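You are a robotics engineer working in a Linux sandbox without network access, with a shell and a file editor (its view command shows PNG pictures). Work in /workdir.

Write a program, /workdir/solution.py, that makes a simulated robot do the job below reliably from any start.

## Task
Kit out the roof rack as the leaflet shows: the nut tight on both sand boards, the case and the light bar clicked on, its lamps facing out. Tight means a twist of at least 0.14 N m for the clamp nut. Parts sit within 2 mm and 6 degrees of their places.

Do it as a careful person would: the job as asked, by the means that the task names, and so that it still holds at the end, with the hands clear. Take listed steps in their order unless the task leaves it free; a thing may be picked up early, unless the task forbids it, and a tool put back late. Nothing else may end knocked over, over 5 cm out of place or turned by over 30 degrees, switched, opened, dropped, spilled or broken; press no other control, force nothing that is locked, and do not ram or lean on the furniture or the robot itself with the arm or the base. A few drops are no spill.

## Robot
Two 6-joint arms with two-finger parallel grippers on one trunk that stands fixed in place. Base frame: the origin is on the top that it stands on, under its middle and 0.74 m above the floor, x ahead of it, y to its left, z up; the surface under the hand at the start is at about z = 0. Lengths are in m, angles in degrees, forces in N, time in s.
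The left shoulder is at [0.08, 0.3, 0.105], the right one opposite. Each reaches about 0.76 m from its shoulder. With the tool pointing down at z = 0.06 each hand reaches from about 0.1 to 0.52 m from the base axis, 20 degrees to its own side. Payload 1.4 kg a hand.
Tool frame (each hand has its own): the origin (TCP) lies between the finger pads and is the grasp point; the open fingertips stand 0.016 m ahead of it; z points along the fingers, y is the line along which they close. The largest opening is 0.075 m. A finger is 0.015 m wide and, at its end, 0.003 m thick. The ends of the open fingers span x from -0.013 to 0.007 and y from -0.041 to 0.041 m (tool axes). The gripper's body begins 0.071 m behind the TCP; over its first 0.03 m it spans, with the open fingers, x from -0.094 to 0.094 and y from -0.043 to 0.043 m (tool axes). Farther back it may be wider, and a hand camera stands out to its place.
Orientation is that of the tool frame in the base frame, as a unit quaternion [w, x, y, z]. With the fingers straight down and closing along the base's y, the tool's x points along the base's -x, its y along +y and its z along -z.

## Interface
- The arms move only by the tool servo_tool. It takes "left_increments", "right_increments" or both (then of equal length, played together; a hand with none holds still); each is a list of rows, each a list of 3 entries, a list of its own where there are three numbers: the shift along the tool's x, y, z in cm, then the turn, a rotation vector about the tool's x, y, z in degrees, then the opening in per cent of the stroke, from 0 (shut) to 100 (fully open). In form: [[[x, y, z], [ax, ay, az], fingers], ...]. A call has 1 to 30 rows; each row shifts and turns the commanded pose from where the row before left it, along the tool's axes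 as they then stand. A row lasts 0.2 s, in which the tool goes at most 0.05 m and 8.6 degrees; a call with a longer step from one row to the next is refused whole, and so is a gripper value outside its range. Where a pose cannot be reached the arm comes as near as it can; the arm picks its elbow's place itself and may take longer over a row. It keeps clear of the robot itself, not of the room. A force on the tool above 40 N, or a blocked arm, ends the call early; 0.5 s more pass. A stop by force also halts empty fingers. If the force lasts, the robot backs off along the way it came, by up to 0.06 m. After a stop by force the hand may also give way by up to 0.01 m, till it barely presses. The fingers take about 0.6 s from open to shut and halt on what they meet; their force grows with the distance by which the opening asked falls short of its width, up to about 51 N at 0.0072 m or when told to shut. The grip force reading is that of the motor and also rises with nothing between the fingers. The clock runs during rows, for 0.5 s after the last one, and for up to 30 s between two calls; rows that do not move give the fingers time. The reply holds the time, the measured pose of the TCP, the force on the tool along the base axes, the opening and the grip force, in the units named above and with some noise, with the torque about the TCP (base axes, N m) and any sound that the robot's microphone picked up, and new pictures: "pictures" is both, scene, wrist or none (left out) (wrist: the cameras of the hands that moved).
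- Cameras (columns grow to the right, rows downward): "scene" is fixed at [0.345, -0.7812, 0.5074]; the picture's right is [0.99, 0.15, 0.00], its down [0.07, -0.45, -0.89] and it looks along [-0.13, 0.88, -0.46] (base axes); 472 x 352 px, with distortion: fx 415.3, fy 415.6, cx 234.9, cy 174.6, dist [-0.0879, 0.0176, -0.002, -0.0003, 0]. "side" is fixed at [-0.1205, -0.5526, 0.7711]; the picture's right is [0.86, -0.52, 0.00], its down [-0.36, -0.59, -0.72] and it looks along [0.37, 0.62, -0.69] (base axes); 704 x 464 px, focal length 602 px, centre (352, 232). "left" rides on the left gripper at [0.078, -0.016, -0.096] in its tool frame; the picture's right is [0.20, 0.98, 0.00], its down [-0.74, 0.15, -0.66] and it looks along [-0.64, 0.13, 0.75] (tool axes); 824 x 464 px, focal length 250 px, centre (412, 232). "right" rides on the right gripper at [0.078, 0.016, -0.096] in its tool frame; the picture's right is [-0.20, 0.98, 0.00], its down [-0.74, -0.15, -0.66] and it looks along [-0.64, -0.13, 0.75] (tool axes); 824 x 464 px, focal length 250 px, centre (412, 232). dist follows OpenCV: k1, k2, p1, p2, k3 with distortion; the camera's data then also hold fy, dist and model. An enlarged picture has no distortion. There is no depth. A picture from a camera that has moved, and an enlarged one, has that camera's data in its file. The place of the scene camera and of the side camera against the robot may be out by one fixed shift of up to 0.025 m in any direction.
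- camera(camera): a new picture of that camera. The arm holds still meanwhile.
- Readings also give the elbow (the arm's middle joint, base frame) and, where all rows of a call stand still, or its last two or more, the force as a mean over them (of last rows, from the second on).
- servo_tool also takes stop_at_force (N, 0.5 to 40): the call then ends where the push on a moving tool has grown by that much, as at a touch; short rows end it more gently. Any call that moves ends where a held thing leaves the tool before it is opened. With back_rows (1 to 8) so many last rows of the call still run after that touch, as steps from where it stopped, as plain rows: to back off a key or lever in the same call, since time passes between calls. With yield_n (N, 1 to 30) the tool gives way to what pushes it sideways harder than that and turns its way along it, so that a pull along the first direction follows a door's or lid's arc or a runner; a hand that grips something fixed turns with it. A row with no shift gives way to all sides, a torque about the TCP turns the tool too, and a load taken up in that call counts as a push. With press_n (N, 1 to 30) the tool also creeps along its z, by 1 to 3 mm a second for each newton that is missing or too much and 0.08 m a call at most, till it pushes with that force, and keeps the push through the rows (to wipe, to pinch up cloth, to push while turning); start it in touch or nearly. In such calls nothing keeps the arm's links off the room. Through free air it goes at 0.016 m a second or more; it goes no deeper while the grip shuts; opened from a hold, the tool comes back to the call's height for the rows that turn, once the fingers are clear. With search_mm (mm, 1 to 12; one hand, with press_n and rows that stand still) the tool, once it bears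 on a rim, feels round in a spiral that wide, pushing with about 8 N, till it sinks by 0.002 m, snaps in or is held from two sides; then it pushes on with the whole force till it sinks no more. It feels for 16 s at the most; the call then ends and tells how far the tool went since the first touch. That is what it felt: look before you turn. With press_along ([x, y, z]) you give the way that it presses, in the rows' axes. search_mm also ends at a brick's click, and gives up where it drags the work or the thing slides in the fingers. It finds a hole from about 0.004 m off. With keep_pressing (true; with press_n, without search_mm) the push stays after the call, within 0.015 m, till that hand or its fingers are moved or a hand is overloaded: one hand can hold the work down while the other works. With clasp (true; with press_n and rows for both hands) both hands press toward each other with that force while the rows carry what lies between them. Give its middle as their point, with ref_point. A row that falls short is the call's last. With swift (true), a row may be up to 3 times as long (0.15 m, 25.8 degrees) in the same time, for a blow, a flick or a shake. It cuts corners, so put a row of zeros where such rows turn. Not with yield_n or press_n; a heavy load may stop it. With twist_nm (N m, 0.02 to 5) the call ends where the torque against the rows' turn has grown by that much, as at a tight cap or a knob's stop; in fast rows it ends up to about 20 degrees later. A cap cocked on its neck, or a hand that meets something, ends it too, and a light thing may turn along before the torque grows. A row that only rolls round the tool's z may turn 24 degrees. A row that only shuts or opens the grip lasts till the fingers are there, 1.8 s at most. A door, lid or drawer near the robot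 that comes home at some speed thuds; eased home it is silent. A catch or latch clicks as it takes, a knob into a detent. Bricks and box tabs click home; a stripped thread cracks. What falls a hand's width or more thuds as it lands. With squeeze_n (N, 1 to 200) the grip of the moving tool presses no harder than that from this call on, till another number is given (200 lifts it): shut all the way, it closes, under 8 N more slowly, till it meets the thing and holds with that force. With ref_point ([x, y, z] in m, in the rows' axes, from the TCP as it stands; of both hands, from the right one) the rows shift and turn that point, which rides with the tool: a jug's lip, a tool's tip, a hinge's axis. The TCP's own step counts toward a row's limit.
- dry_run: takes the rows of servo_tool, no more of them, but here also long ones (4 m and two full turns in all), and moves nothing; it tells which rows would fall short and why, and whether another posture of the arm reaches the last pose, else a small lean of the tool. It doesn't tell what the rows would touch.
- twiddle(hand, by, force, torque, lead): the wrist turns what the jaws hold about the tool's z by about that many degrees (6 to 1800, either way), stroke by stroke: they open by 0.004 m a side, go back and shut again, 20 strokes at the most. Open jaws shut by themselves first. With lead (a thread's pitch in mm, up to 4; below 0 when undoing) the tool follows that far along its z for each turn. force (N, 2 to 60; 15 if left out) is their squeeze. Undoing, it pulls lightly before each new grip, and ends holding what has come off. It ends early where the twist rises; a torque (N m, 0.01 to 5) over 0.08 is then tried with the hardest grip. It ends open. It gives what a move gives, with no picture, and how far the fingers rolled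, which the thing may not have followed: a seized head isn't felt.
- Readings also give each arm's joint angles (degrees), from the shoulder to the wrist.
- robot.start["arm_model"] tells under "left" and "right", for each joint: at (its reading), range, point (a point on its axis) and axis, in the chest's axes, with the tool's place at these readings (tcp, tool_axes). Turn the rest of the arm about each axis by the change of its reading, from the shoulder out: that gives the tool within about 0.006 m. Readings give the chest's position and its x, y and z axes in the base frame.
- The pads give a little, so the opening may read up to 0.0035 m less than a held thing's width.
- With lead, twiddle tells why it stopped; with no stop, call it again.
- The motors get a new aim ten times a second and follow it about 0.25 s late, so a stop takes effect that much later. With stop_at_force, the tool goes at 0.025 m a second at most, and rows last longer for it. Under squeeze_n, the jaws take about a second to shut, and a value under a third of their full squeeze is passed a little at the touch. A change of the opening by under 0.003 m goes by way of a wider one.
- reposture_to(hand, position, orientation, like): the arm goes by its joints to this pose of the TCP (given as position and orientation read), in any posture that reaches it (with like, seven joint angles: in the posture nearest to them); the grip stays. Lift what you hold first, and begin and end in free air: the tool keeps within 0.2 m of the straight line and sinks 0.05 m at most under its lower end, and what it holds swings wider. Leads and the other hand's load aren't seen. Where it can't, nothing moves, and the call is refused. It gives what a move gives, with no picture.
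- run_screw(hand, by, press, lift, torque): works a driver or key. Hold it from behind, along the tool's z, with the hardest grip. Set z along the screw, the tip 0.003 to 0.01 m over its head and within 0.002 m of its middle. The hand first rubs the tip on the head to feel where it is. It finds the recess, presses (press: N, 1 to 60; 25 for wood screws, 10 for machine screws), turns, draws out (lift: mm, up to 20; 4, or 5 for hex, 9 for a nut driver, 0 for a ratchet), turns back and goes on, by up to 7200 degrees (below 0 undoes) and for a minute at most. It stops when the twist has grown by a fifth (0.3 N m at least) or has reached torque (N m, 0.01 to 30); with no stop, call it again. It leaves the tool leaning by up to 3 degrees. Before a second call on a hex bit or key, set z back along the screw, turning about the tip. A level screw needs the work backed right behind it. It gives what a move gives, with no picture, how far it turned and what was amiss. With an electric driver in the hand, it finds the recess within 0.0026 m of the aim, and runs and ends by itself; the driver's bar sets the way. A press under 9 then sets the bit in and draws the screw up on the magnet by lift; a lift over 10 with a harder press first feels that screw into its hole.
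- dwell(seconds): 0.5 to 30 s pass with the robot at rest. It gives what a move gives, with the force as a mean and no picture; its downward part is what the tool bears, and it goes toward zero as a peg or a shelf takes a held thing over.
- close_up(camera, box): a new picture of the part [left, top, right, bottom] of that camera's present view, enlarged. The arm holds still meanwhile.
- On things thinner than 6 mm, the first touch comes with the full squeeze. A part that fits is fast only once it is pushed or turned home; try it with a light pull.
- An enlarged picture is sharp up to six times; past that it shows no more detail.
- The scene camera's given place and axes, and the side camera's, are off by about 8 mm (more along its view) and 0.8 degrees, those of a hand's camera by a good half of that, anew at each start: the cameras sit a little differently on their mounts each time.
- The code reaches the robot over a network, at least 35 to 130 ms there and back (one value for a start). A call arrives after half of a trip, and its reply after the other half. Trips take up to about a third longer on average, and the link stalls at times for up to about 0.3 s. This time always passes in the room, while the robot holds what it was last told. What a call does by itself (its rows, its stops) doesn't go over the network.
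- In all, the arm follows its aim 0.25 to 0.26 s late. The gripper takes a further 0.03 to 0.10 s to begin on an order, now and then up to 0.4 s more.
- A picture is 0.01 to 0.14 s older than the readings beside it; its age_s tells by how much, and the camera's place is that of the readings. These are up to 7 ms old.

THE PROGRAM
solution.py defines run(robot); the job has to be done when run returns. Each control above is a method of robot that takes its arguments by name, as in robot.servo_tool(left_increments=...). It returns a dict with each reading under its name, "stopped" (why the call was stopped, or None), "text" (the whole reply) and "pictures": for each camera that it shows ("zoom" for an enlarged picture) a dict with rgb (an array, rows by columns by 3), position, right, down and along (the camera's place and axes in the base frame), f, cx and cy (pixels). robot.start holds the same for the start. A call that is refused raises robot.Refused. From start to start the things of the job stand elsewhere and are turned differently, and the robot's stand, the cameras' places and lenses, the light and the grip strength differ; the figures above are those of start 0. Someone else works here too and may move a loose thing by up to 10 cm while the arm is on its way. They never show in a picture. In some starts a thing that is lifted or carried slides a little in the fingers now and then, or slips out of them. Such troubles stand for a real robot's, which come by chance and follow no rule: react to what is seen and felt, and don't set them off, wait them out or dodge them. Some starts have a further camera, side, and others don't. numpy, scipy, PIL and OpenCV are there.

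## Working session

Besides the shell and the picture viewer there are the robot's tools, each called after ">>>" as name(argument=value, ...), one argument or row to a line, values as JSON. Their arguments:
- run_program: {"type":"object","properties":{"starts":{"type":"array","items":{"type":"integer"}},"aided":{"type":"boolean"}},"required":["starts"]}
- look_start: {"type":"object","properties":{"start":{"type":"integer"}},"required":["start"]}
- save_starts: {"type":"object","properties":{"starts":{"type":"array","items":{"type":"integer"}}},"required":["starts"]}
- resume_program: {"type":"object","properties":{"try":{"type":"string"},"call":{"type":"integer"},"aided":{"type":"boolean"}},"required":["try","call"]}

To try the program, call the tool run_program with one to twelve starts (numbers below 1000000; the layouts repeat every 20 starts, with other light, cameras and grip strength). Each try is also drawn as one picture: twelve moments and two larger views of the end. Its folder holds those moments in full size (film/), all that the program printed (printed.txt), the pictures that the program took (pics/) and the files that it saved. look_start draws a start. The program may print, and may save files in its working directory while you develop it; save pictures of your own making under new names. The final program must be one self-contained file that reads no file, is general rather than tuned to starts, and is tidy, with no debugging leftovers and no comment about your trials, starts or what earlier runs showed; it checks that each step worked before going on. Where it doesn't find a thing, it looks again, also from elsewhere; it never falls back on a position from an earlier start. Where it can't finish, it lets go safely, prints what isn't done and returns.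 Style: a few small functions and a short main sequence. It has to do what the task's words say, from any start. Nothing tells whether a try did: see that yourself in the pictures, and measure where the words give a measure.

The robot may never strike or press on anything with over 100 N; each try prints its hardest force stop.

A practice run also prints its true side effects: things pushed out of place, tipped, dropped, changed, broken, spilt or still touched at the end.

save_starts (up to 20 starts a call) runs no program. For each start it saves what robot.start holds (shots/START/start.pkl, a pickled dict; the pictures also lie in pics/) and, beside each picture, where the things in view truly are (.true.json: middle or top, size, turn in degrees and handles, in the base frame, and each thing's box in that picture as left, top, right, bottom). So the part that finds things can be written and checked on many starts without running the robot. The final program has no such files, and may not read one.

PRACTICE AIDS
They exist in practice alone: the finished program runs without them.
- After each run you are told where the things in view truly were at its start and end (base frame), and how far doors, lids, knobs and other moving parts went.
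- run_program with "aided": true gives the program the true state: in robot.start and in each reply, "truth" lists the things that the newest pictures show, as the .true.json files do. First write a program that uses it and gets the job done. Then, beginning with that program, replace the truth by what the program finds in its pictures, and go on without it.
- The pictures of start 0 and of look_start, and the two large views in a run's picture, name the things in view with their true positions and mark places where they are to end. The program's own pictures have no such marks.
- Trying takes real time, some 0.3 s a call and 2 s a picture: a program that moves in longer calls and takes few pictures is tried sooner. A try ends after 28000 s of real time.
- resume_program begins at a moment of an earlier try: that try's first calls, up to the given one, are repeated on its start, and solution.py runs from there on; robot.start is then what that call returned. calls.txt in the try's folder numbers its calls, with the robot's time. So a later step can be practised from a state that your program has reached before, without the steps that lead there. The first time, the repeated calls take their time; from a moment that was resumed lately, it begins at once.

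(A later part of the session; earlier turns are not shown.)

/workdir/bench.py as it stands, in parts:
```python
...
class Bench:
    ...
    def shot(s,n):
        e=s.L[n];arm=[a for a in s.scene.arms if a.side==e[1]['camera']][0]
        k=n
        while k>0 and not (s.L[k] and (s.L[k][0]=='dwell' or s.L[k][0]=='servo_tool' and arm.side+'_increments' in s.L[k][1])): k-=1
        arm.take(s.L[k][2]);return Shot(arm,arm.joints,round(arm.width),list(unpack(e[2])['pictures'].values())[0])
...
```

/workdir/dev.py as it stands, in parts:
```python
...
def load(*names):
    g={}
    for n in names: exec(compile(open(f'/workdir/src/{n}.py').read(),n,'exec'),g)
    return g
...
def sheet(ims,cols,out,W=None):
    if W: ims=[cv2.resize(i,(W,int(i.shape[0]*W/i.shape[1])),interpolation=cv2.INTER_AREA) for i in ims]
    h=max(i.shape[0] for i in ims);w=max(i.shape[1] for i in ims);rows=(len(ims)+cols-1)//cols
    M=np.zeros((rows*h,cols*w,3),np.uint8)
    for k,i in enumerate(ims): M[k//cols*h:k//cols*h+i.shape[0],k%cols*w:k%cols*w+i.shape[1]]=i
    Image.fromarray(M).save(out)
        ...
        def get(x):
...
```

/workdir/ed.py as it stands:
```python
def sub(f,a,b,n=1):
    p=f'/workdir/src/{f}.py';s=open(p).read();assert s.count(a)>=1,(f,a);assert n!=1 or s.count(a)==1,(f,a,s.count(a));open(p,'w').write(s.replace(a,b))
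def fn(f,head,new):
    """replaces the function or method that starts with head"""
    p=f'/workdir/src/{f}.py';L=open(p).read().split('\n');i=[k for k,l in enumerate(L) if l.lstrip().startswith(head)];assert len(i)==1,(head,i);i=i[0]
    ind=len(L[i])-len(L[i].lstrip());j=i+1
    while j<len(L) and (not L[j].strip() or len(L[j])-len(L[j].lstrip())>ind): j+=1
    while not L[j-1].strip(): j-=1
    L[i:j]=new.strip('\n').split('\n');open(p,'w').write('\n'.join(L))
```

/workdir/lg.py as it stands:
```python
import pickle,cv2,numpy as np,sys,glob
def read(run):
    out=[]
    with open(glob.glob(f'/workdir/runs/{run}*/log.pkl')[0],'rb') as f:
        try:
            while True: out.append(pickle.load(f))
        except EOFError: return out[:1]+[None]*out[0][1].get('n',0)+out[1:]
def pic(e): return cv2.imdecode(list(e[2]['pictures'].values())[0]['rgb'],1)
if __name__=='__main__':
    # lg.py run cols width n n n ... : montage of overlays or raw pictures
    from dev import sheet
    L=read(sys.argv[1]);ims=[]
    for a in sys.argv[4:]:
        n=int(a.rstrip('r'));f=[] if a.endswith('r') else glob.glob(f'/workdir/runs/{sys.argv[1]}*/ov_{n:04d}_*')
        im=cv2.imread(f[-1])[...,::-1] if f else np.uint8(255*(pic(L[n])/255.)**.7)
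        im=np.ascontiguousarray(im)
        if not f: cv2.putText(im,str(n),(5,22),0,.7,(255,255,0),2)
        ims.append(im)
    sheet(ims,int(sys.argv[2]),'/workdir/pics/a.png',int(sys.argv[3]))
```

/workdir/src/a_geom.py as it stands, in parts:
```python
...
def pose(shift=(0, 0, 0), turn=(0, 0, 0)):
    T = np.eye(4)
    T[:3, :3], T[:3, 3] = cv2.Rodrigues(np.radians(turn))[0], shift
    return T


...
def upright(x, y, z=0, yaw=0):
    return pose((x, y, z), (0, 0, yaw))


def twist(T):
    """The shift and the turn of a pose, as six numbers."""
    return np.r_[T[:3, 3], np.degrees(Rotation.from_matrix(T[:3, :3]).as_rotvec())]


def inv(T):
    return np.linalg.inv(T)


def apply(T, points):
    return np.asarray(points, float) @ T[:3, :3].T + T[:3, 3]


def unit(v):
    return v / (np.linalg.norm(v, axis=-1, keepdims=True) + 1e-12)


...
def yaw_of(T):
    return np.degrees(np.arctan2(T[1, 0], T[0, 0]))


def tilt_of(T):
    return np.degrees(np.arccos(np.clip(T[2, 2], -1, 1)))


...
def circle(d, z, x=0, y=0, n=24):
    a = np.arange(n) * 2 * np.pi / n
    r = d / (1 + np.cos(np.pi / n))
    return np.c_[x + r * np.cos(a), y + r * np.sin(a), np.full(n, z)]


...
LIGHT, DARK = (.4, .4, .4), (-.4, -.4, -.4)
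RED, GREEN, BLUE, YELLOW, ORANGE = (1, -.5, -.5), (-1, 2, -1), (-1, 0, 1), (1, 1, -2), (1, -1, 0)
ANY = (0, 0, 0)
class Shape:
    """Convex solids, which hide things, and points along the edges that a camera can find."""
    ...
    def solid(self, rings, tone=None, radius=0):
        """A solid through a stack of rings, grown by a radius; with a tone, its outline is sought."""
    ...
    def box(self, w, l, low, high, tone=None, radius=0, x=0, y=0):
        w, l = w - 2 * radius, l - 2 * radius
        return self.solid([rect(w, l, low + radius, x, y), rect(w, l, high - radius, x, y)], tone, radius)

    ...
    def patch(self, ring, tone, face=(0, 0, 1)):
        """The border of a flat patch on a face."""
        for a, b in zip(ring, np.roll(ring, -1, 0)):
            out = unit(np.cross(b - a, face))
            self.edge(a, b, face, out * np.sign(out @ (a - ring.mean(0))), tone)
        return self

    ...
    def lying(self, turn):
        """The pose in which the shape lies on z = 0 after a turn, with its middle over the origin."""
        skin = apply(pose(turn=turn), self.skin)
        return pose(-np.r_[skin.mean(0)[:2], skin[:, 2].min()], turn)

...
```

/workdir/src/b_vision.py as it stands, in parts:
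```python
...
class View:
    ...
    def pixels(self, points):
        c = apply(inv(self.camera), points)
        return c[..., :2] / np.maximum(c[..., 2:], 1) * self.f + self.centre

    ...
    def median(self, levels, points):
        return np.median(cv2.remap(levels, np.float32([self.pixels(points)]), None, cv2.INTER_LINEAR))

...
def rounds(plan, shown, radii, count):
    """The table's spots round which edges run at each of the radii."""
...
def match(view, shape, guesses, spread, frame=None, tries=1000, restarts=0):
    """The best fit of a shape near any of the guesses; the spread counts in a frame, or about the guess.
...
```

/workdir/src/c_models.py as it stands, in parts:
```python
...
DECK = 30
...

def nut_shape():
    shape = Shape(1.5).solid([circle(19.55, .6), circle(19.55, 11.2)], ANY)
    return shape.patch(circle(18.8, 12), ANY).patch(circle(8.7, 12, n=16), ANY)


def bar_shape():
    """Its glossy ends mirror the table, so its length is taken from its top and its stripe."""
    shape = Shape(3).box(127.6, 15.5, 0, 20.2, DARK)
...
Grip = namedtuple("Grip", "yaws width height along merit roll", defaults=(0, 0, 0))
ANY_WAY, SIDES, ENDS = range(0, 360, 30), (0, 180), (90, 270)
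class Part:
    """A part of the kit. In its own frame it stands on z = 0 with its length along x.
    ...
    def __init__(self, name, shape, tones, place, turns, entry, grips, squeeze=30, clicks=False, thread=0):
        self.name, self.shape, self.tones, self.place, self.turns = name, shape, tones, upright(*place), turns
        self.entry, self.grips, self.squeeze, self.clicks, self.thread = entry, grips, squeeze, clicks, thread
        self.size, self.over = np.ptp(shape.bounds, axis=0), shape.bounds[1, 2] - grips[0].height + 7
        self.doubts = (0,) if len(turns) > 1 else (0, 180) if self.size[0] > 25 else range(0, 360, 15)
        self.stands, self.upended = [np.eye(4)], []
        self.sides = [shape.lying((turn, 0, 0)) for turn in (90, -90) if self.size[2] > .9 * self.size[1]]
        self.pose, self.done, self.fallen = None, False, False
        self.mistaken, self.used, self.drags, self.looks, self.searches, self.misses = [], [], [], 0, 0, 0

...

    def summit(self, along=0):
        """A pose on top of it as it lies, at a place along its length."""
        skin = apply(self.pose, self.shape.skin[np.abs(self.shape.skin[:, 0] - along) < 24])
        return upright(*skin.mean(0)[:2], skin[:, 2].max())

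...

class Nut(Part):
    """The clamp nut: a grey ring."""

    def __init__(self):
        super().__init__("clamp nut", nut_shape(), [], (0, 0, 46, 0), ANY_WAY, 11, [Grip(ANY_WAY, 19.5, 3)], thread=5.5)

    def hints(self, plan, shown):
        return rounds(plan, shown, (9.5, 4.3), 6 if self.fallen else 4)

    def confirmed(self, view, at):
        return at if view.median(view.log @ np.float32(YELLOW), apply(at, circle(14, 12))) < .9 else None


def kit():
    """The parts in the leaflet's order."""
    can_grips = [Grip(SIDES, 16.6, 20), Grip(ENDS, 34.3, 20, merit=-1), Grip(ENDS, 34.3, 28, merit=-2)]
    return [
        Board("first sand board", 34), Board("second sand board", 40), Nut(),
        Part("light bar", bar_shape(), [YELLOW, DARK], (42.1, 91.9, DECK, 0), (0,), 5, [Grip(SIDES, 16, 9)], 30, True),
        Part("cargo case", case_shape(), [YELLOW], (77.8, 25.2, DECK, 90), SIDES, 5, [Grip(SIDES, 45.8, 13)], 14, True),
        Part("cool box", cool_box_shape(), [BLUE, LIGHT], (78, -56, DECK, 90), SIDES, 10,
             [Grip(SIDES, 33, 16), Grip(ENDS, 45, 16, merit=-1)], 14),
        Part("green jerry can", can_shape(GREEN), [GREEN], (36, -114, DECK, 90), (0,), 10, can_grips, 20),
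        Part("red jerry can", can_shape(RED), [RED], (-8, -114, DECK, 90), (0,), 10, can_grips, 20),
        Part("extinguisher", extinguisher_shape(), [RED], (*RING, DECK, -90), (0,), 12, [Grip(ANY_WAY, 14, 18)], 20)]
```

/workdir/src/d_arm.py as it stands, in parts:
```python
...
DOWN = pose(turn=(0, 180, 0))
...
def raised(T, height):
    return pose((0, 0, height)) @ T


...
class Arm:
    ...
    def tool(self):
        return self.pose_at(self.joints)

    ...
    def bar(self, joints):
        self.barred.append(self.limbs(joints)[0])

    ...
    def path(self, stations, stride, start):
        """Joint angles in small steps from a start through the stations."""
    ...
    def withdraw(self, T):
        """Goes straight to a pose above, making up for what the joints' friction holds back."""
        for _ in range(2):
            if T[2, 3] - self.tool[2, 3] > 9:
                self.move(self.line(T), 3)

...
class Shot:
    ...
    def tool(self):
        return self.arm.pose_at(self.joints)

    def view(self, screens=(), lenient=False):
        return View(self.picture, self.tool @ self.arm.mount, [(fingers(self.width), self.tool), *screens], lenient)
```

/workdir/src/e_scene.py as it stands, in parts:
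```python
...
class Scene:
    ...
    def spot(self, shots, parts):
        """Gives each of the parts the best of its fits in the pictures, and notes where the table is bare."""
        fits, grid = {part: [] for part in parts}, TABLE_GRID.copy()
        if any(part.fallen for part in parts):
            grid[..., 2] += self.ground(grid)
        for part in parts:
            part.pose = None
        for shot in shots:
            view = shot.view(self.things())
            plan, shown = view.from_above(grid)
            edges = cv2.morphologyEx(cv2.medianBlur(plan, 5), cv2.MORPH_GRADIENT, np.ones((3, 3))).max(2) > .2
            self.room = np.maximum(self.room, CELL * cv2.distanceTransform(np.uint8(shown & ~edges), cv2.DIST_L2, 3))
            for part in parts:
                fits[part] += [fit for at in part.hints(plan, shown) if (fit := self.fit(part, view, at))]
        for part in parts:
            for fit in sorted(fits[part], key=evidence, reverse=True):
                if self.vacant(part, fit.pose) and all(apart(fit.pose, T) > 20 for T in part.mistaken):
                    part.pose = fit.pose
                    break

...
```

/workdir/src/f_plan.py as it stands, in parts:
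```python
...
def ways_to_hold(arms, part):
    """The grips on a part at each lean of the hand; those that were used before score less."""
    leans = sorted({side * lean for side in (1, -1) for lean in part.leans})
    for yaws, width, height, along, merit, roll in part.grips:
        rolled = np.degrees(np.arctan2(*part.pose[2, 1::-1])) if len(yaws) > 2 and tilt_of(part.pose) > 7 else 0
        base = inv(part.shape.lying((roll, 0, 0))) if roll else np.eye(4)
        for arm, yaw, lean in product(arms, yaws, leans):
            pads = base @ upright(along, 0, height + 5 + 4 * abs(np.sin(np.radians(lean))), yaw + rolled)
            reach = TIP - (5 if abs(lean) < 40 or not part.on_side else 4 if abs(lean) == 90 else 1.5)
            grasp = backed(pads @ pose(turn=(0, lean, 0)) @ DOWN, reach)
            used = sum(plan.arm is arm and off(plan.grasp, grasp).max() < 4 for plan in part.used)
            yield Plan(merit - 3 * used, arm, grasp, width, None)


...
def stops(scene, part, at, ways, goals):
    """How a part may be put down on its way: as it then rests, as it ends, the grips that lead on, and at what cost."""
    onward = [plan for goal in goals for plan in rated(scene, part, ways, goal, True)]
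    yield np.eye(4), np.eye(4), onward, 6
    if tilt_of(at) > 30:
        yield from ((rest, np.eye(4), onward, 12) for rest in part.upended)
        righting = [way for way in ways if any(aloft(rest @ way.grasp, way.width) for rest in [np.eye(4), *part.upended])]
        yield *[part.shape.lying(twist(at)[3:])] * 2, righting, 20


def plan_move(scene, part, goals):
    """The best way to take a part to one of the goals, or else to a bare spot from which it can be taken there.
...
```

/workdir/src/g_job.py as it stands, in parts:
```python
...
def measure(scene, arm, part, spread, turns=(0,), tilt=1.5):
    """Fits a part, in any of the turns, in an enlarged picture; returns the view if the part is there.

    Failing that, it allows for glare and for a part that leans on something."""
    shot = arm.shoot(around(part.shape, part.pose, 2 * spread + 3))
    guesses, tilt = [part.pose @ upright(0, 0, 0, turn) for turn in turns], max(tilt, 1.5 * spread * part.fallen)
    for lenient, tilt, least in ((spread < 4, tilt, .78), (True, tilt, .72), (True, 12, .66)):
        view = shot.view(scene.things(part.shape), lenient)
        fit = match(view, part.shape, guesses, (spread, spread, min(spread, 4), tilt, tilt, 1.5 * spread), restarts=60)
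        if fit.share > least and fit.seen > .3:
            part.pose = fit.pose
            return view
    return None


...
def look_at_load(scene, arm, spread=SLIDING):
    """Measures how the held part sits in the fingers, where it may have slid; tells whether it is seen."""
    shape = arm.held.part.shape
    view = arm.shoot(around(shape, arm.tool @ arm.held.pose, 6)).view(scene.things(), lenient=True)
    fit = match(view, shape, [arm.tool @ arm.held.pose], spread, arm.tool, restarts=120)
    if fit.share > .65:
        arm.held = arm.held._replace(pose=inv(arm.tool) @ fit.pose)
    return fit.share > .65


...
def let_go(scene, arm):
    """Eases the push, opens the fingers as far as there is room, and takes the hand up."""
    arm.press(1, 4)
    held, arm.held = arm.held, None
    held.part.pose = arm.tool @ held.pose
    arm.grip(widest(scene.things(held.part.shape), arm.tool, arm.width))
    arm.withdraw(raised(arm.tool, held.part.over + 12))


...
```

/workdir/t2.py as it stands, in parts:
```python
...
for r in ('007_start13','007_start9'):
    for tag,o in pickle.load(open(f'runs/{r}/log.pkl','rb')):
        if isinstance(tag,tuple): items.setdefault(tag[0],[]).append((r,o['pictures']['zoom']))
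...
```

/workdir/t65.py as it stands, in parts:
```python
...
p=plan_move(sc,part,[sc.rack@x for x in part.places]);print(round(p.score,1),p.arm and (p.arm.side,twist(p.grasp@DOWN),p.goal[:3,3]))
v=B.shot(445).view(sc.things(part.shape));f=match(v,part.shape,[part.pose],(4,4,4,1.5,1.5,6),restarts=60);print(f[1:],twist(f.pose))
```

```bash
cd /workdir; cat devs.py | head -30; python3 -c "
import lg
L=lg.read('029_start67')
for e in L[::-1]:
    if e and e[2].get('truth'):
        for t in e[2]['truth']: print(t)
        break
" | cut -c1-330; grep -h "FOUND" runs/035_*/log.txt | wc -l; for r in runs/035_*; do echo $r; awk '/MOUNT clamp nut/{f=1} /MOUNT light bar/{f=0} f&&/FOUND|RESULT|DROPPED/' $r/log.txt | cut -c1-230 | head -4; done
```

```text
from dev import *
import os,time
g=load('a_geom','b_vision','c_models','d_arm','e_scene','f_plan','g_job');globals().update(g)
np.set_printoptions(precision=1,suppress=True,linewidth=200)
def truth(layout):
    seen=[]
    for f in sorted(glob.glob(f'/workdir/shots/{layout%20}/pics/*.true.json')):
        d=json.load(open(f))
        for t in (d if isinstance(d,list) else d.get('things',d.get('truth'))):
            if not any(s['name']==t['name'] and np.allclose(s['centre'],t['centre'],atol=.003) for s in seen): seen.append(t)
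    return seen
def survey_shots(s):
    d=f'/workdir/runs/009_start{s}/pics/';out=[];arms=[]
    class R: start=pickle.load(open(f'/workdir/shots/{s%20}/start.pkl','rb'))
    for h in('right','left'):
        p=R.start['pictures'][h]=picfile(d+'000_'+h);W=campose(p)@inv(nominal(h))
        R.start[h+'_position']=W[:3,3]/1000;R.start[h+'_orientation']=np.roll(Rotation.from_matrix(W[:3,:3]).as_quat(),1)
        A=Arm(R,h);arms.append(A)
        for f in sorted(glob.glob(d+f'*_{h}.png')):
            p=picfile(f[:-4]);A.joints=A.solve(campose(p)@inv(nominal(h)),-10);sh=A.shot(p);sh.name=os.path.basename(f)[:-4];out.append(sh)
    return arms,out
def wire(im,v,shape,T,col=(0,255,0)):
    for rings in shape.rings:
        px=v.pixels(apply(T,rings)).round().astype(int)
        for r in px: cv2.polylines(im,[r],True,col,1)
        for r in px.transpose(1,0,2): cv2.polylines(im,[np.ascontiguousarray(r)],False,col,1)
def draw(view,items,k=1,gamma=.7):
    im=(255*(view.rgb/255.)**gamma).astype(np.uint8)
    if k!=1: im=cv2.resize(im,None,fx=k,fy=k,interpolation=cv2.INTER_CUBIC)
    im=np.ascontiguousarray(im)
{'name': 'sand board', 'centre': [0.288, -0.065, 0.043], 'size': [0.112, 0.032, 0.006], 'yaw': -90.0, 'tilt': 0, 'foot_top_z': [0.04, 0.046]}
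{'name': 'sand board', 'centre': [0.288, -0.065, 0.037], 'size': [0.112, 0.032, 0.006], 'yaw': 90.0, 'tilt': 0, 'foot_top_z': [0.034, 0.04]}
{'name': 'model jerry can', 'centre': [0.141, -0.077, 0.024], 'size': [0.036, 0.017, 0.047], 'yaw': 109.0, 'tilt': 0, 'foot_top_z': [0.0, 0.047]}
{'name': 'model jerry can', 'centre': [0.395, -0.291, 0.024], 'size': [0.036, 0.017, 0.047], 'yaw': 94.0, 'tilt': 0, 'foot_top_z': [0.0, 0.047]}
{'name': 'model extinguisher', 'centre': [0.149, -0.18, 0.022], 'size': [0.014, 0.014, 0.044], 'yaw': -163.0, 'tilt': 0, 'foot_top_z': [0.0, 0.044]}
{'name': 'model cool box', 'centre': [0.317, -0.318, 0.016], 'size': [0.045, 0.033, 0.032], 'yaw': -2.0, 'tilt': 0, 'foot_top_z': [0.0, 0.032]}
{'name': 'clamp nut', 'centre': [0.159, 0.043, 0.006], 'size': [0.02, 0.02, 0.012], 'yaw': -121.0, 'tilt': 0, 'foot_top_z': [0.0, 0.012]}
{'name': 'model cargo case', 'centre': [0.354, -0.415, 0.015], 'size': [0.072, 0.046, 0.03], 'yaw': 89.0, 'tilt': 0, 'foot_top_z': [0.0, 0.03]}
{'name': 'light bar', 'centre': [0.478, 0.266, 0.011], 'size': [0.016, 0.128, 0.021], 'yaw': 145.0, 'tilt': 0, 'foot_top_z': [0.0, 0.021]}
{'name': 'board rest', 'centre': [0.196, 0.143, 0.007], 'size': [0.132, 0.1, 0.014], 'yaw': -12.0, 'tilt': 0, 'foot_top_z': [0.0, 0.014]}
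{'name': 'roof rack leaflet', 'centre': [0.561, -0.061, 0.133], 'size': [0.42, 0.193, 0.265], 'yaw': -79.0, 'tilt': 0, 'foot_top_z': [0.0, 0.265]}
{'name': 'orange t-shirt', 'centre': [0.2, -0.853, 0.026], 'corners': [[0.076, -0.886, 0.006], [0.207, -0.987, 0.029], [0.314, -0.818, 0.003], [0.187, -0.704, 0.008]], 'top_z': 0.081}
{'name': 'output gear', 'centre': [0.275, 0.322, 0.027], 'size': [0.053, 0.054, 0.042], 'yaw': -90.0, 'tilt': 0, 'foot_top_z': [0.006, 0.048]}
{'name': 'spur gear', 'centre': [0.351, 0.322, 0.02], 'size': [0.047, 0.047, 0.016], 'yaw': -90.0, 'tilt': 0, 'foot_top_z': [0.012, 0.028]}
{'name': 'gear block', 'centre': [0.313, 0.36, 0.006], 'size': [0.132, 0.132, 0.012], 'yaw': -90.0, 'tilt': 0, 'foot_top_z': [0.0, 0.012]}
130
runs/035_start63
[922|3232s] DROPPED clamp nut [280.3  48.6 152.2]
[1028|3770s]    FOUND [353.1 425.7 -10.9  -0.1  -1.5   0.9] tilt 2 TRUTH [(1028, array([261.,  61.,  40.]), -80.0, 41)]
[1043|3876s]    FOUND [349.3 438.4  -3.    5.9  -6.2   0.9] tilt 9 TRUTH [(1043, array([261.,  61.,  40.]), -80.0, 41)]
[1267|4683s]    FOUND [350.  430.8  -2.4   3.7  -5.6  -1.9] tilt 7 TRUTH [(1267, array([261.,  61.,  40.]), -80.0, 41)]
runs/035_start64
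[256|1126s] DROPPED clamp nut [151.3 146.1 145.5]
[267|1185s]    FOUND [118.6 195.4   0.5   0.5   1.5   0.1] tilt 2 TRUTH [(267, array([122., 194.,   6.]), 85.0, 180)]
[309|1311s] RESULT clamp nut dropped True 
runs/035_start65
[256|1346s] DROPPED clamp nut [ 291.  -260.9  110.8]
[778|4136s] RESULT clamp nut dropped False [(778, array([401.,  23.,  10.]), 74.0, 90)]
runs/035_start67
[332|1775s] DROPPED clamp nut [206.7  12.4 141.3]
[340|1828s]    FOUND [176.1   2.4  -1.6  -0.2   0.2  -0.2] tilt 0 TRUTH [(340, array([177.,   3.,   6.]), 95.0, 180)]
[375|2030s] RESULT clamp nut dropped True 
runs/035_start70
[237|1074s] DROPPED clamp nut [346.5 211.5 157.1]
[243|1116s]    FOUND [382.  220.5  -3.5   0.7   0.1   1.2] tilt 1 TRUTH [(243, array([377., 213.,   6.]), 25.0, 180)]
[277|1267s] RESULT clamp nut dropped True 
runs/035_start73
[315|1369s] DROPPED clamp nut [358.1 -81.5 151.5]
[327|1486s]    FOUND [ 401.6 -103.4   29.5    0.1   -0.    -0.7] tilt 0 TRUTH [(327, array([ 396., -100.,   35.]), -158.0, 0)]
[373|1987s] RESULT clamp nut dropped True 
runs/035_start74
[297|1507s] DROPPED clamp nut [204.  128.8 150.8]
[308|1554s]    FOUND [ 10.1 205.   -0.3  -0.9  -1.6   0.2] tilt 2 TRUTH [(308, array([ 12., 205.,   6.]), -160.0, 180)]
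[317|1933s]    FOUND [  9.7 205.4   0.3  -0.4  -1.4  -0.4] tilt 1 TRUTH [(317, array([ 12., 205.,   6.]), -160.0, 180)]
[326|2178s]    FOUND [  7.8 205.7   3.2   0.4   1.2   0.4] tilt 1 TRUTH [(326, array([ 12., 205.,   6.]), -160.0, 180)]
runs/035_start76
[287|1902s] DROPPED clamp nut [424.3  51.7 149.5]
[293|1943s]    FOUND [421.2  50.8  -4.8  -0.4   0.5   0.9] tilt 1 TRUTH [(293, array([410.,  64.,   6.]), 52.0, 0)]
[338|2129s] RESULT clamp nut dropped True 
runs/035_start78
[241|1097s] DROPPED clamp nut [340.2 202.7 154.1]
[446|2677s]    FOUND [322.3 472.5  -8.3  -1.1  -3.2   0.9] tilt 3 TRUTH [(446, array([338., 244.,  10.]), -92.0, 90)]
[458|2758s] RESULT clamp nut dropped False [(458, array([338., 244.,  10.]), -92.0, 90)]
runs/035_start79
[243|1181s] DROPPED clamp nut [ 475.8 -234.2  148.9]
[742|3801s] RESULT clamp nut dropped False [(742, array([ 501., -244.,   10.]), 97.0, 90)]
runs/035_start80
[326|1985s] DROPPED clamp nut [253.1  58.9 155.5]
[435|2617s]    FOUND [24.  62.5  2.8 -0.7  0.4  0.4] tilt 1 TRUTH [(435, array([27., 67.,  6.]), 159.0, 180)]
[447|2789s]    FOUND [24.  62.1  3.1 -0.9  0.8 -0.5] tilt 1 TRUTH [(447, array([27., 67.,  6.]), 159.0, 180)]
[456|2907s]    FOUND [24.2 62.4  3.9 -0.4  0.9  0.9] tilt 1 TRUTH [(456, array([27., 67.,  6.]), 159.0, 180)]
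runs/035_start88
[300|1366s] DROPPED clamp nut [135.3 -49.7 139.1]
[306|1405s]    FOUND [123.9 -45.1   0.9   1.4   0.7   1.4] tilt 2 TRUTH [(306, array([129., -45.,   6.]), 13.0, 0)]
[347|1597s] RESULT clamp nut dropped True 
```

```bash
cd /workdir; cat > t81.py <<'E'
import glob,cv2,numpy as np
from dev import sheet
ims=[]
for s,n in ((64,267),(67,340),(70,243),(76,293),(88,306)):
    fs=[f for f in sorted(glob.glob(f'runs/035_start{s}/ov_*measure.jpg')) if n-1<=int(f.split('ov_')[1][:4])<n+16][:3]
    for f in (fs+fs)[:3]: ims.append(cv2.imread(f)[...,::-1])
sheet(ims,3,'pics/a.png',600)
E
python3 t81.py
```

```text
(no output)
```

View /workdir/pics/a.png

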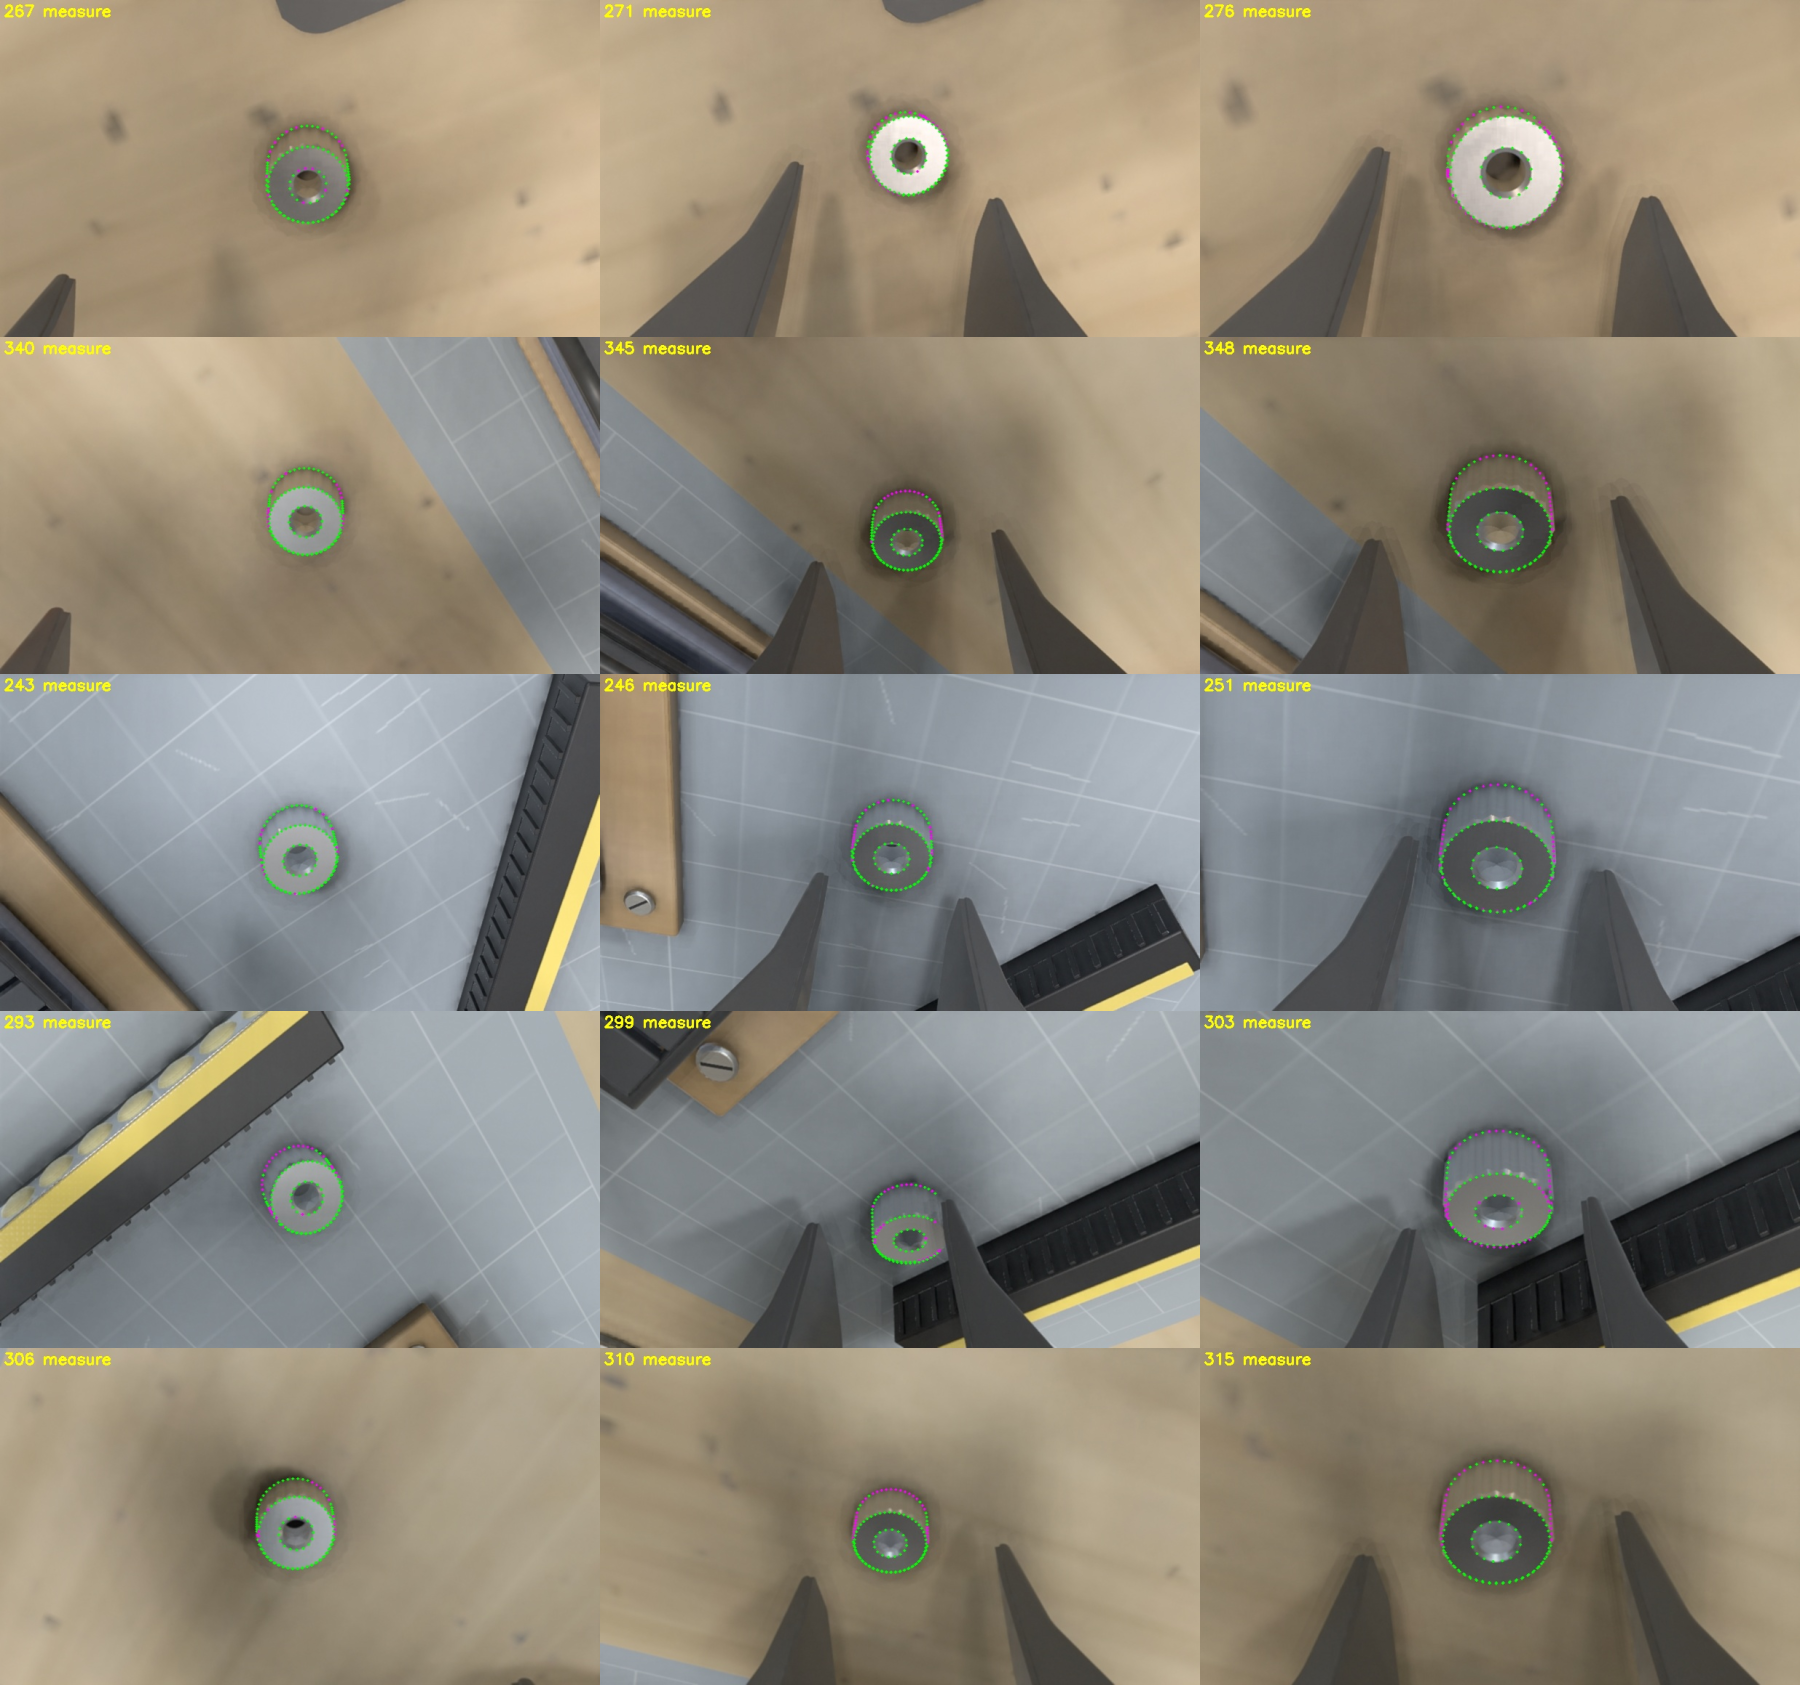

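```bash
cd /workdir; cat > t82.py <<'E'
from bench import *
B=pickle.load(open('bars.pkl','rb'));print(type(B),len(B)); b=B[0]; print(type(b), [type(x) for x in (b.values() if isinstance(b,dict) else b)], list(b) if isinstance(b,dict) else '')
E
python3 t82.py; grep -l bars.pkl *.py; cat ed.py; cat zs.py | head -20
```

```text
<class 'list'> 276
<class 'dict'> [<class 'str'>, <class 'int'>, <class 'str'>, <class 'dict'>, <class 'int'>, <class 'numpy.float64'>, <class 'float'>] ['run', 'n', 'kind', 'truth', 'snap', 'dist', 'f']
t82.py
def sub(f,a,b,n=1):
    p=f'/workdir/src/{f}.py';s=open(p).read();assert s.count(a)>=1,(f,a);assert n!=1 or s.count(a)==1,(f,a,s.count(a));open(p,'w').write(s.replace(a,b))
def fn(f,head,new):
    """replaces the function or method that starts with head"""
    p=f'/workdir/src/{f}.py';L=open(p).read().split('\n');i=[k for k,l in enumerate(L) if l.lstrip().startswith(head)];assert len(i)==1,(head,i);i=i[0]
    ind=len(L[i])-len(L[i].lstrip());j=i+1
    while j<len(L) and (not L[j].strip() or len(L[j])-len(L[j].lstrip())>ind): j+=1
    while not L[j-1].strip(): j-=1
    L[i:j]=new.strip('\n').split('\n');open(p,'w').write('\n'.join(L))
import glob,cv2,sys
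from dev import sheet
# zs.py cols width run:from:to:step ... : montage of a clean run's own pictures
ims=[]
for a in sys.argv[3:]:
    run,lo,hi,step=a.split(':')
    fs=[f for f in sorted(glob.glob(f'runs/{run}/pics/*.png'),key=lambda f:int(f.split('/')[-1].split('_')[0])) if int(lo)<=int(f.split('/')[-1].split('_')[0])<=int(hi)]
    for f in fs[::int(step)]:
        im=cv2.imread(f)[...,::-1].copy();cv2.putText(im,run[-3:]+' '+f.split('/')[-1][:-4],(5,40),0,1.4,(255,255,0),3);ims.append(im)
sheet(ims,int(sys.argv[1]),'pics/a.png',int(sys.argv[2]))
```

```bash
cd /workdir; cat > t82.py <<'E'
from bench import *
import re
ims=[]
for run in sorted(glob.glob('runs/027_*'))+sorted(glob.glob('runs/029_*')):
    if not os.path.exists(run+'/log.pkl'): continue
    name=os.path.basename(run);txt=open(run+'/log.txt').read().split('\n');on=False;B=None
    for l in txt:
        if 'MOUNT' in l:
            if on: break
            on='light bar' in l
            if on: B=Bench(name,int(re.match(r'\[(\d+)',l)[1]))
        elif on and (m:=re.match(r'\[(\d+).*measure share (\S+).*\[(.*)\] True',l)):
            tw=np.array(m[3].split(),float);T=pose(tw[:3],tw[3:]);v=B.shot(int(m[1])).view()
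            eye=apply(inv(T),v.camera[:3,3])
            if eye[1]>60:
                G=np.stack(np.broadcast_arrays(np.arange(-70,70,.1)[None],8.,np.arange(25,-5,-.1)[:,None]),-1)
                im=cv2.remap(np.uint8(255*(v.rgb/255)**.7),np.float32(v.pixels(apply(T,G))),None,cv2.INTER_CUBIC)
                for x in range(100,1400,100): im[:12,x]=255,0,0
                for z in range(50,300,50): im[z,:25]=255,0,0
                cv2.putText(im,name[-2:]+' '+str(eye.round()),(30,290),0,.7,(255,255,0),2);ims.append(im);break
    if len(ims)>3: break
sheet(ims,1,'pics/a.png')
E
python3 t82.py
```

```text
Traceback (most recent call last):
  File "/workdir/t82.py", line 22, in <module>
    sheet(ims,1,'pics/a.png')
    ~~~~~^^^^^^^^^^^^^^^^^^^^
  File "/workdir/dev.py", line 27, in sheet
    h=max(i.shape[0] for i in ims);w=max(i.shape[1] for i in ims);rows=(len(ims)+cols-1)//cols
ValueError: max() iterable argument is empty
```

View /workdir/pics/a.png

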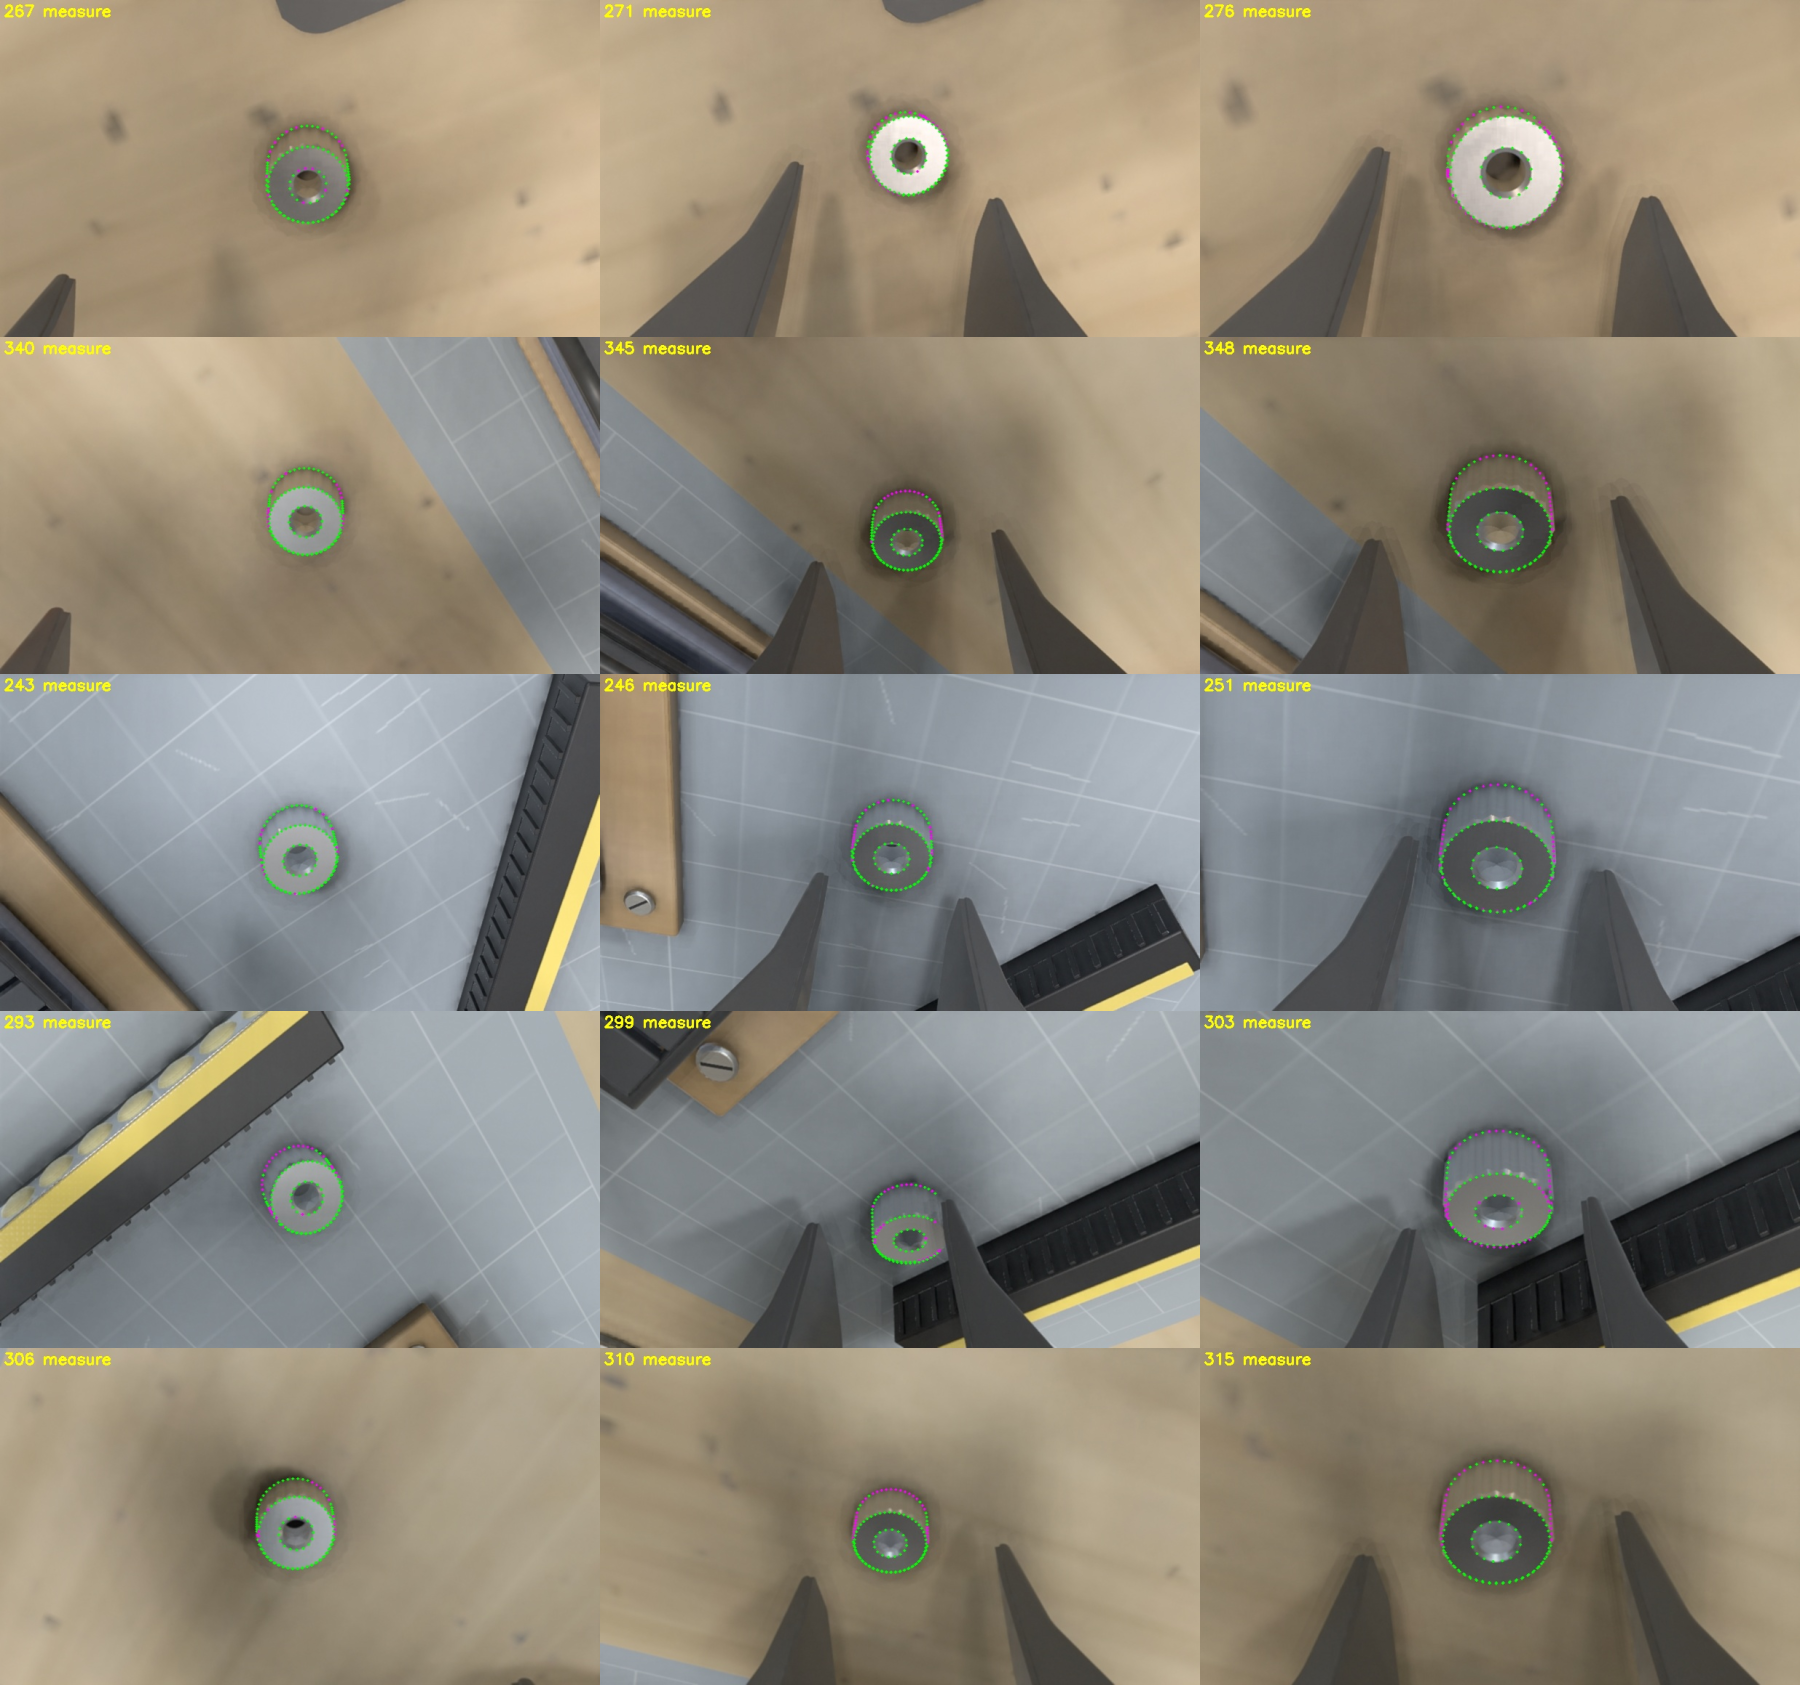

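```bash
cd /workdir; cat > e7.py <<'E'
from ed import *
fn('c_models','def nut_shape','''
def nut_shape():
    shape = Shape(1.5).solid([circle(19.55, .6), circle(19.55, 11.2)], ANY)
    for z, side in ((12, 1), (0, -1)):
        shape.patch(circle(18.8, z), ANY, (0, 0, side)).patch(circle(8.7, z, n=16), ANY, (0, 0, side))
    return shape
''')
sub('c_models','''        self.pose, self.done, self.fallen = None, False, False
''','''        self.pose, self.last, self.done, self.fallen = None, np.eye(4), False, False
''')
sub('c_models','''    def summit(self, along=0):''','''    def outline(self, at):
        """The shape that is sought in a picture when it lies at a pose."""
        return self.shape

    def summit(self, along=0):''')
fn('c_models','class Nut','''
class Nut(Part):
    """The clamp nut: a grey ring. Its faces look alike, but only the lower one takes the thread."""

    OVER = pose((0, 0, 12), (0, 180, 0))

    def __init__(self):
        grips = [Grip(ANY_WAY, 19.5, 3), Grip(ANY_WAY, 19.5, 2, roll=180), Grip(ANY_WAY, 19.5, -3, merit=8)]
        super().__init__("clamp nut", nut_shape(), [], (0, 0, 46, 0), ANY_WAY, 11, grips, thread=5.5)
        self.sides, self.upended = ([self.shape.lying((tilt, 0, 0))] for tilt in (90, 40))
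        self.threaded = False

    def hints(self, plan, shown):
        return rounds(plan, shown, (9.5, 4.3), 6 if self.fallen else 4)

    def confirmed(self, view, at):
        if view.median(view.log @ np.float32(YELLOW), apply(at, circle(14, 12))) < .9:
            return at if at[:3, 2] @ self.last[:3, 2] > 0 else at @ self.OVER
        return None


class Bar(Part):
    """The light bar: a black box with a yellow stripe on top and lamps in front."""

    BOX = Shape(3).box(127.6, 15.5, 0, 20.2, DARK)

    def __init__(self):
        grips = [Grip(SIDES, 16, 9), *(Grip(SIDES, 20.5, 11, roll=roll) for roll in (90, -90))]
        super().__init__("light bar", bar_shape(), [YELLOW, DARK], (42.1, 91.9, DECK, 0), (0,), 5, grips, clicks=True)
        self.upended = [self.shape.lying((tilt, 0, 0)) for tilt in (30, -30)]

    def outline(self, at):
        return self.BOX if tilt_of(at) > 20 else self.shape
''')
sub('c_models','''Nut(),
        Part("light bar", bar_shape(), [YELLOW, DARK], (42.1, 91.9, DECK, 0), (0,), 5, [Grip(SIDES, 16, 9)], 30, True),
''','''Nut(), Bar(),
''')
sub('e_scene','''            part.pose = None
''','''            part.last, part.pose = part.last if part.pose is None else part.pose, None
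''')
sub('f_plan','4 if abs(lean) == 90 else 1.5','4 if abs(lean) == 90 or part.thread else 1.5')
sub('f_plan','''        yield *[part.shape.lying(twist(at)[3:])] * 2, righting, 20
''','''        yield from ((part.shape.lying(twist(side)[3:] * 1.15), side, righting, 14) for side in part.sides if tilt_of(at) > 150)
        yield *[max([*part.sides, part.shape.lying((180, 0, 0))], key=lambda rest: rest[2, :3] @ at[2, :3])] * 2, righting, 20
''')
sub('g_job','''    arm.withdraw(raised(arm.tool, held.part.over + 12))''','''    arm.withdraw(arm.tool @ pose(unit(arm.tool[2, :3] * (1, 0, 1)) * (held.part.over + 12)))''')
sub('g_job','and takes the hand up."""','and draws them up along their faces."""')
sub('g_job','fit = match(view, part.shape, guesses, (spread, spread, min(spread, 4), tilt, tilt, 1.5 * spread), restarts=60)','fit = match(view, part.outline(part.pose), guesses, (spread, spread, min(spread, 4), tilt, tilt, 1.5 * spread), restarts=60)')
sub('g_job','shape = arm.held.part.shape\n','shape = arm.held.part.outline(arm.tool @ arm.held.pose)\n')
E
python3 e7.py; cat > t83.py <<'E'
from bench import *
for run in ('027_start81','027_start84','029_start70','029_start79'):
    snap=sorted(int(f.split('_')[-1][:-4]) for f in glob.glob(f'runs/{run}/snap_*'))[0]
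    B=Bench(run,snap);sc=B.scene;nut,bar=sc.parts[2:4]
    for b in sc.parts[:2]: b.pose=sc.rack@b.place;b.done=True
    def show(part,tag,T):
        old=part.pose;part.pose=T;part.fallen=True;t=time.time();p=plan_move(sc,part,[sc.rack@q for q in part.places]);part.pose=old
        print(run[-2:],tag,T[:2,3],'%.1f %.1fs'%(p.score,time.time()-t),p.arm and (p.arm.side,'pick tilt',round(tilt_of(T@p.grasp@DOWN)),'put',round(tilt_of(p.goal@p.grasp@DOWN)),p.goal[:2,3],round(tilt_of(p.goal))))
    show(nut,'stud',sc.rack@nut.place@nut.OVER)
    for yaw in (0,100,200): show(nut,'rim',upright(*nut.pose[:2,3],0,yaw)@nut.sides[0])
    for side in bar.sides: show(bar,'bar',upright(*bar.pose[:2,3],0,yaw_of(bar.pose))@side)
E
python3 t83.py
```

```text
Traceback (most recent call last):
  File "/workdir/t83.py", line 4, in <module>
    B=Bench(run,snap);sc=B.scene;nut,bar=sc.parts[2:4]
  File "/workdir/bench.py", line 9, in __init__
    s.scene=Scene([Arm(R,'right'),Arm(R,'left')]);s.restore(f'{d}/snap_{snap}.pkl')
                                                  ~~~~~~~~~^^^^^^^^^^^^^^^^^^^^^^^^
  File "/workdir/bench.py", line 11, in restore
    st=pickle.load(open(f,'rb'));vars(s.scene).update(st['scene']);s.scene.board_rest=[(BOARD_REST,T) for T in st.get('board_rest',[])]
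EOFError: Ran out of input
```

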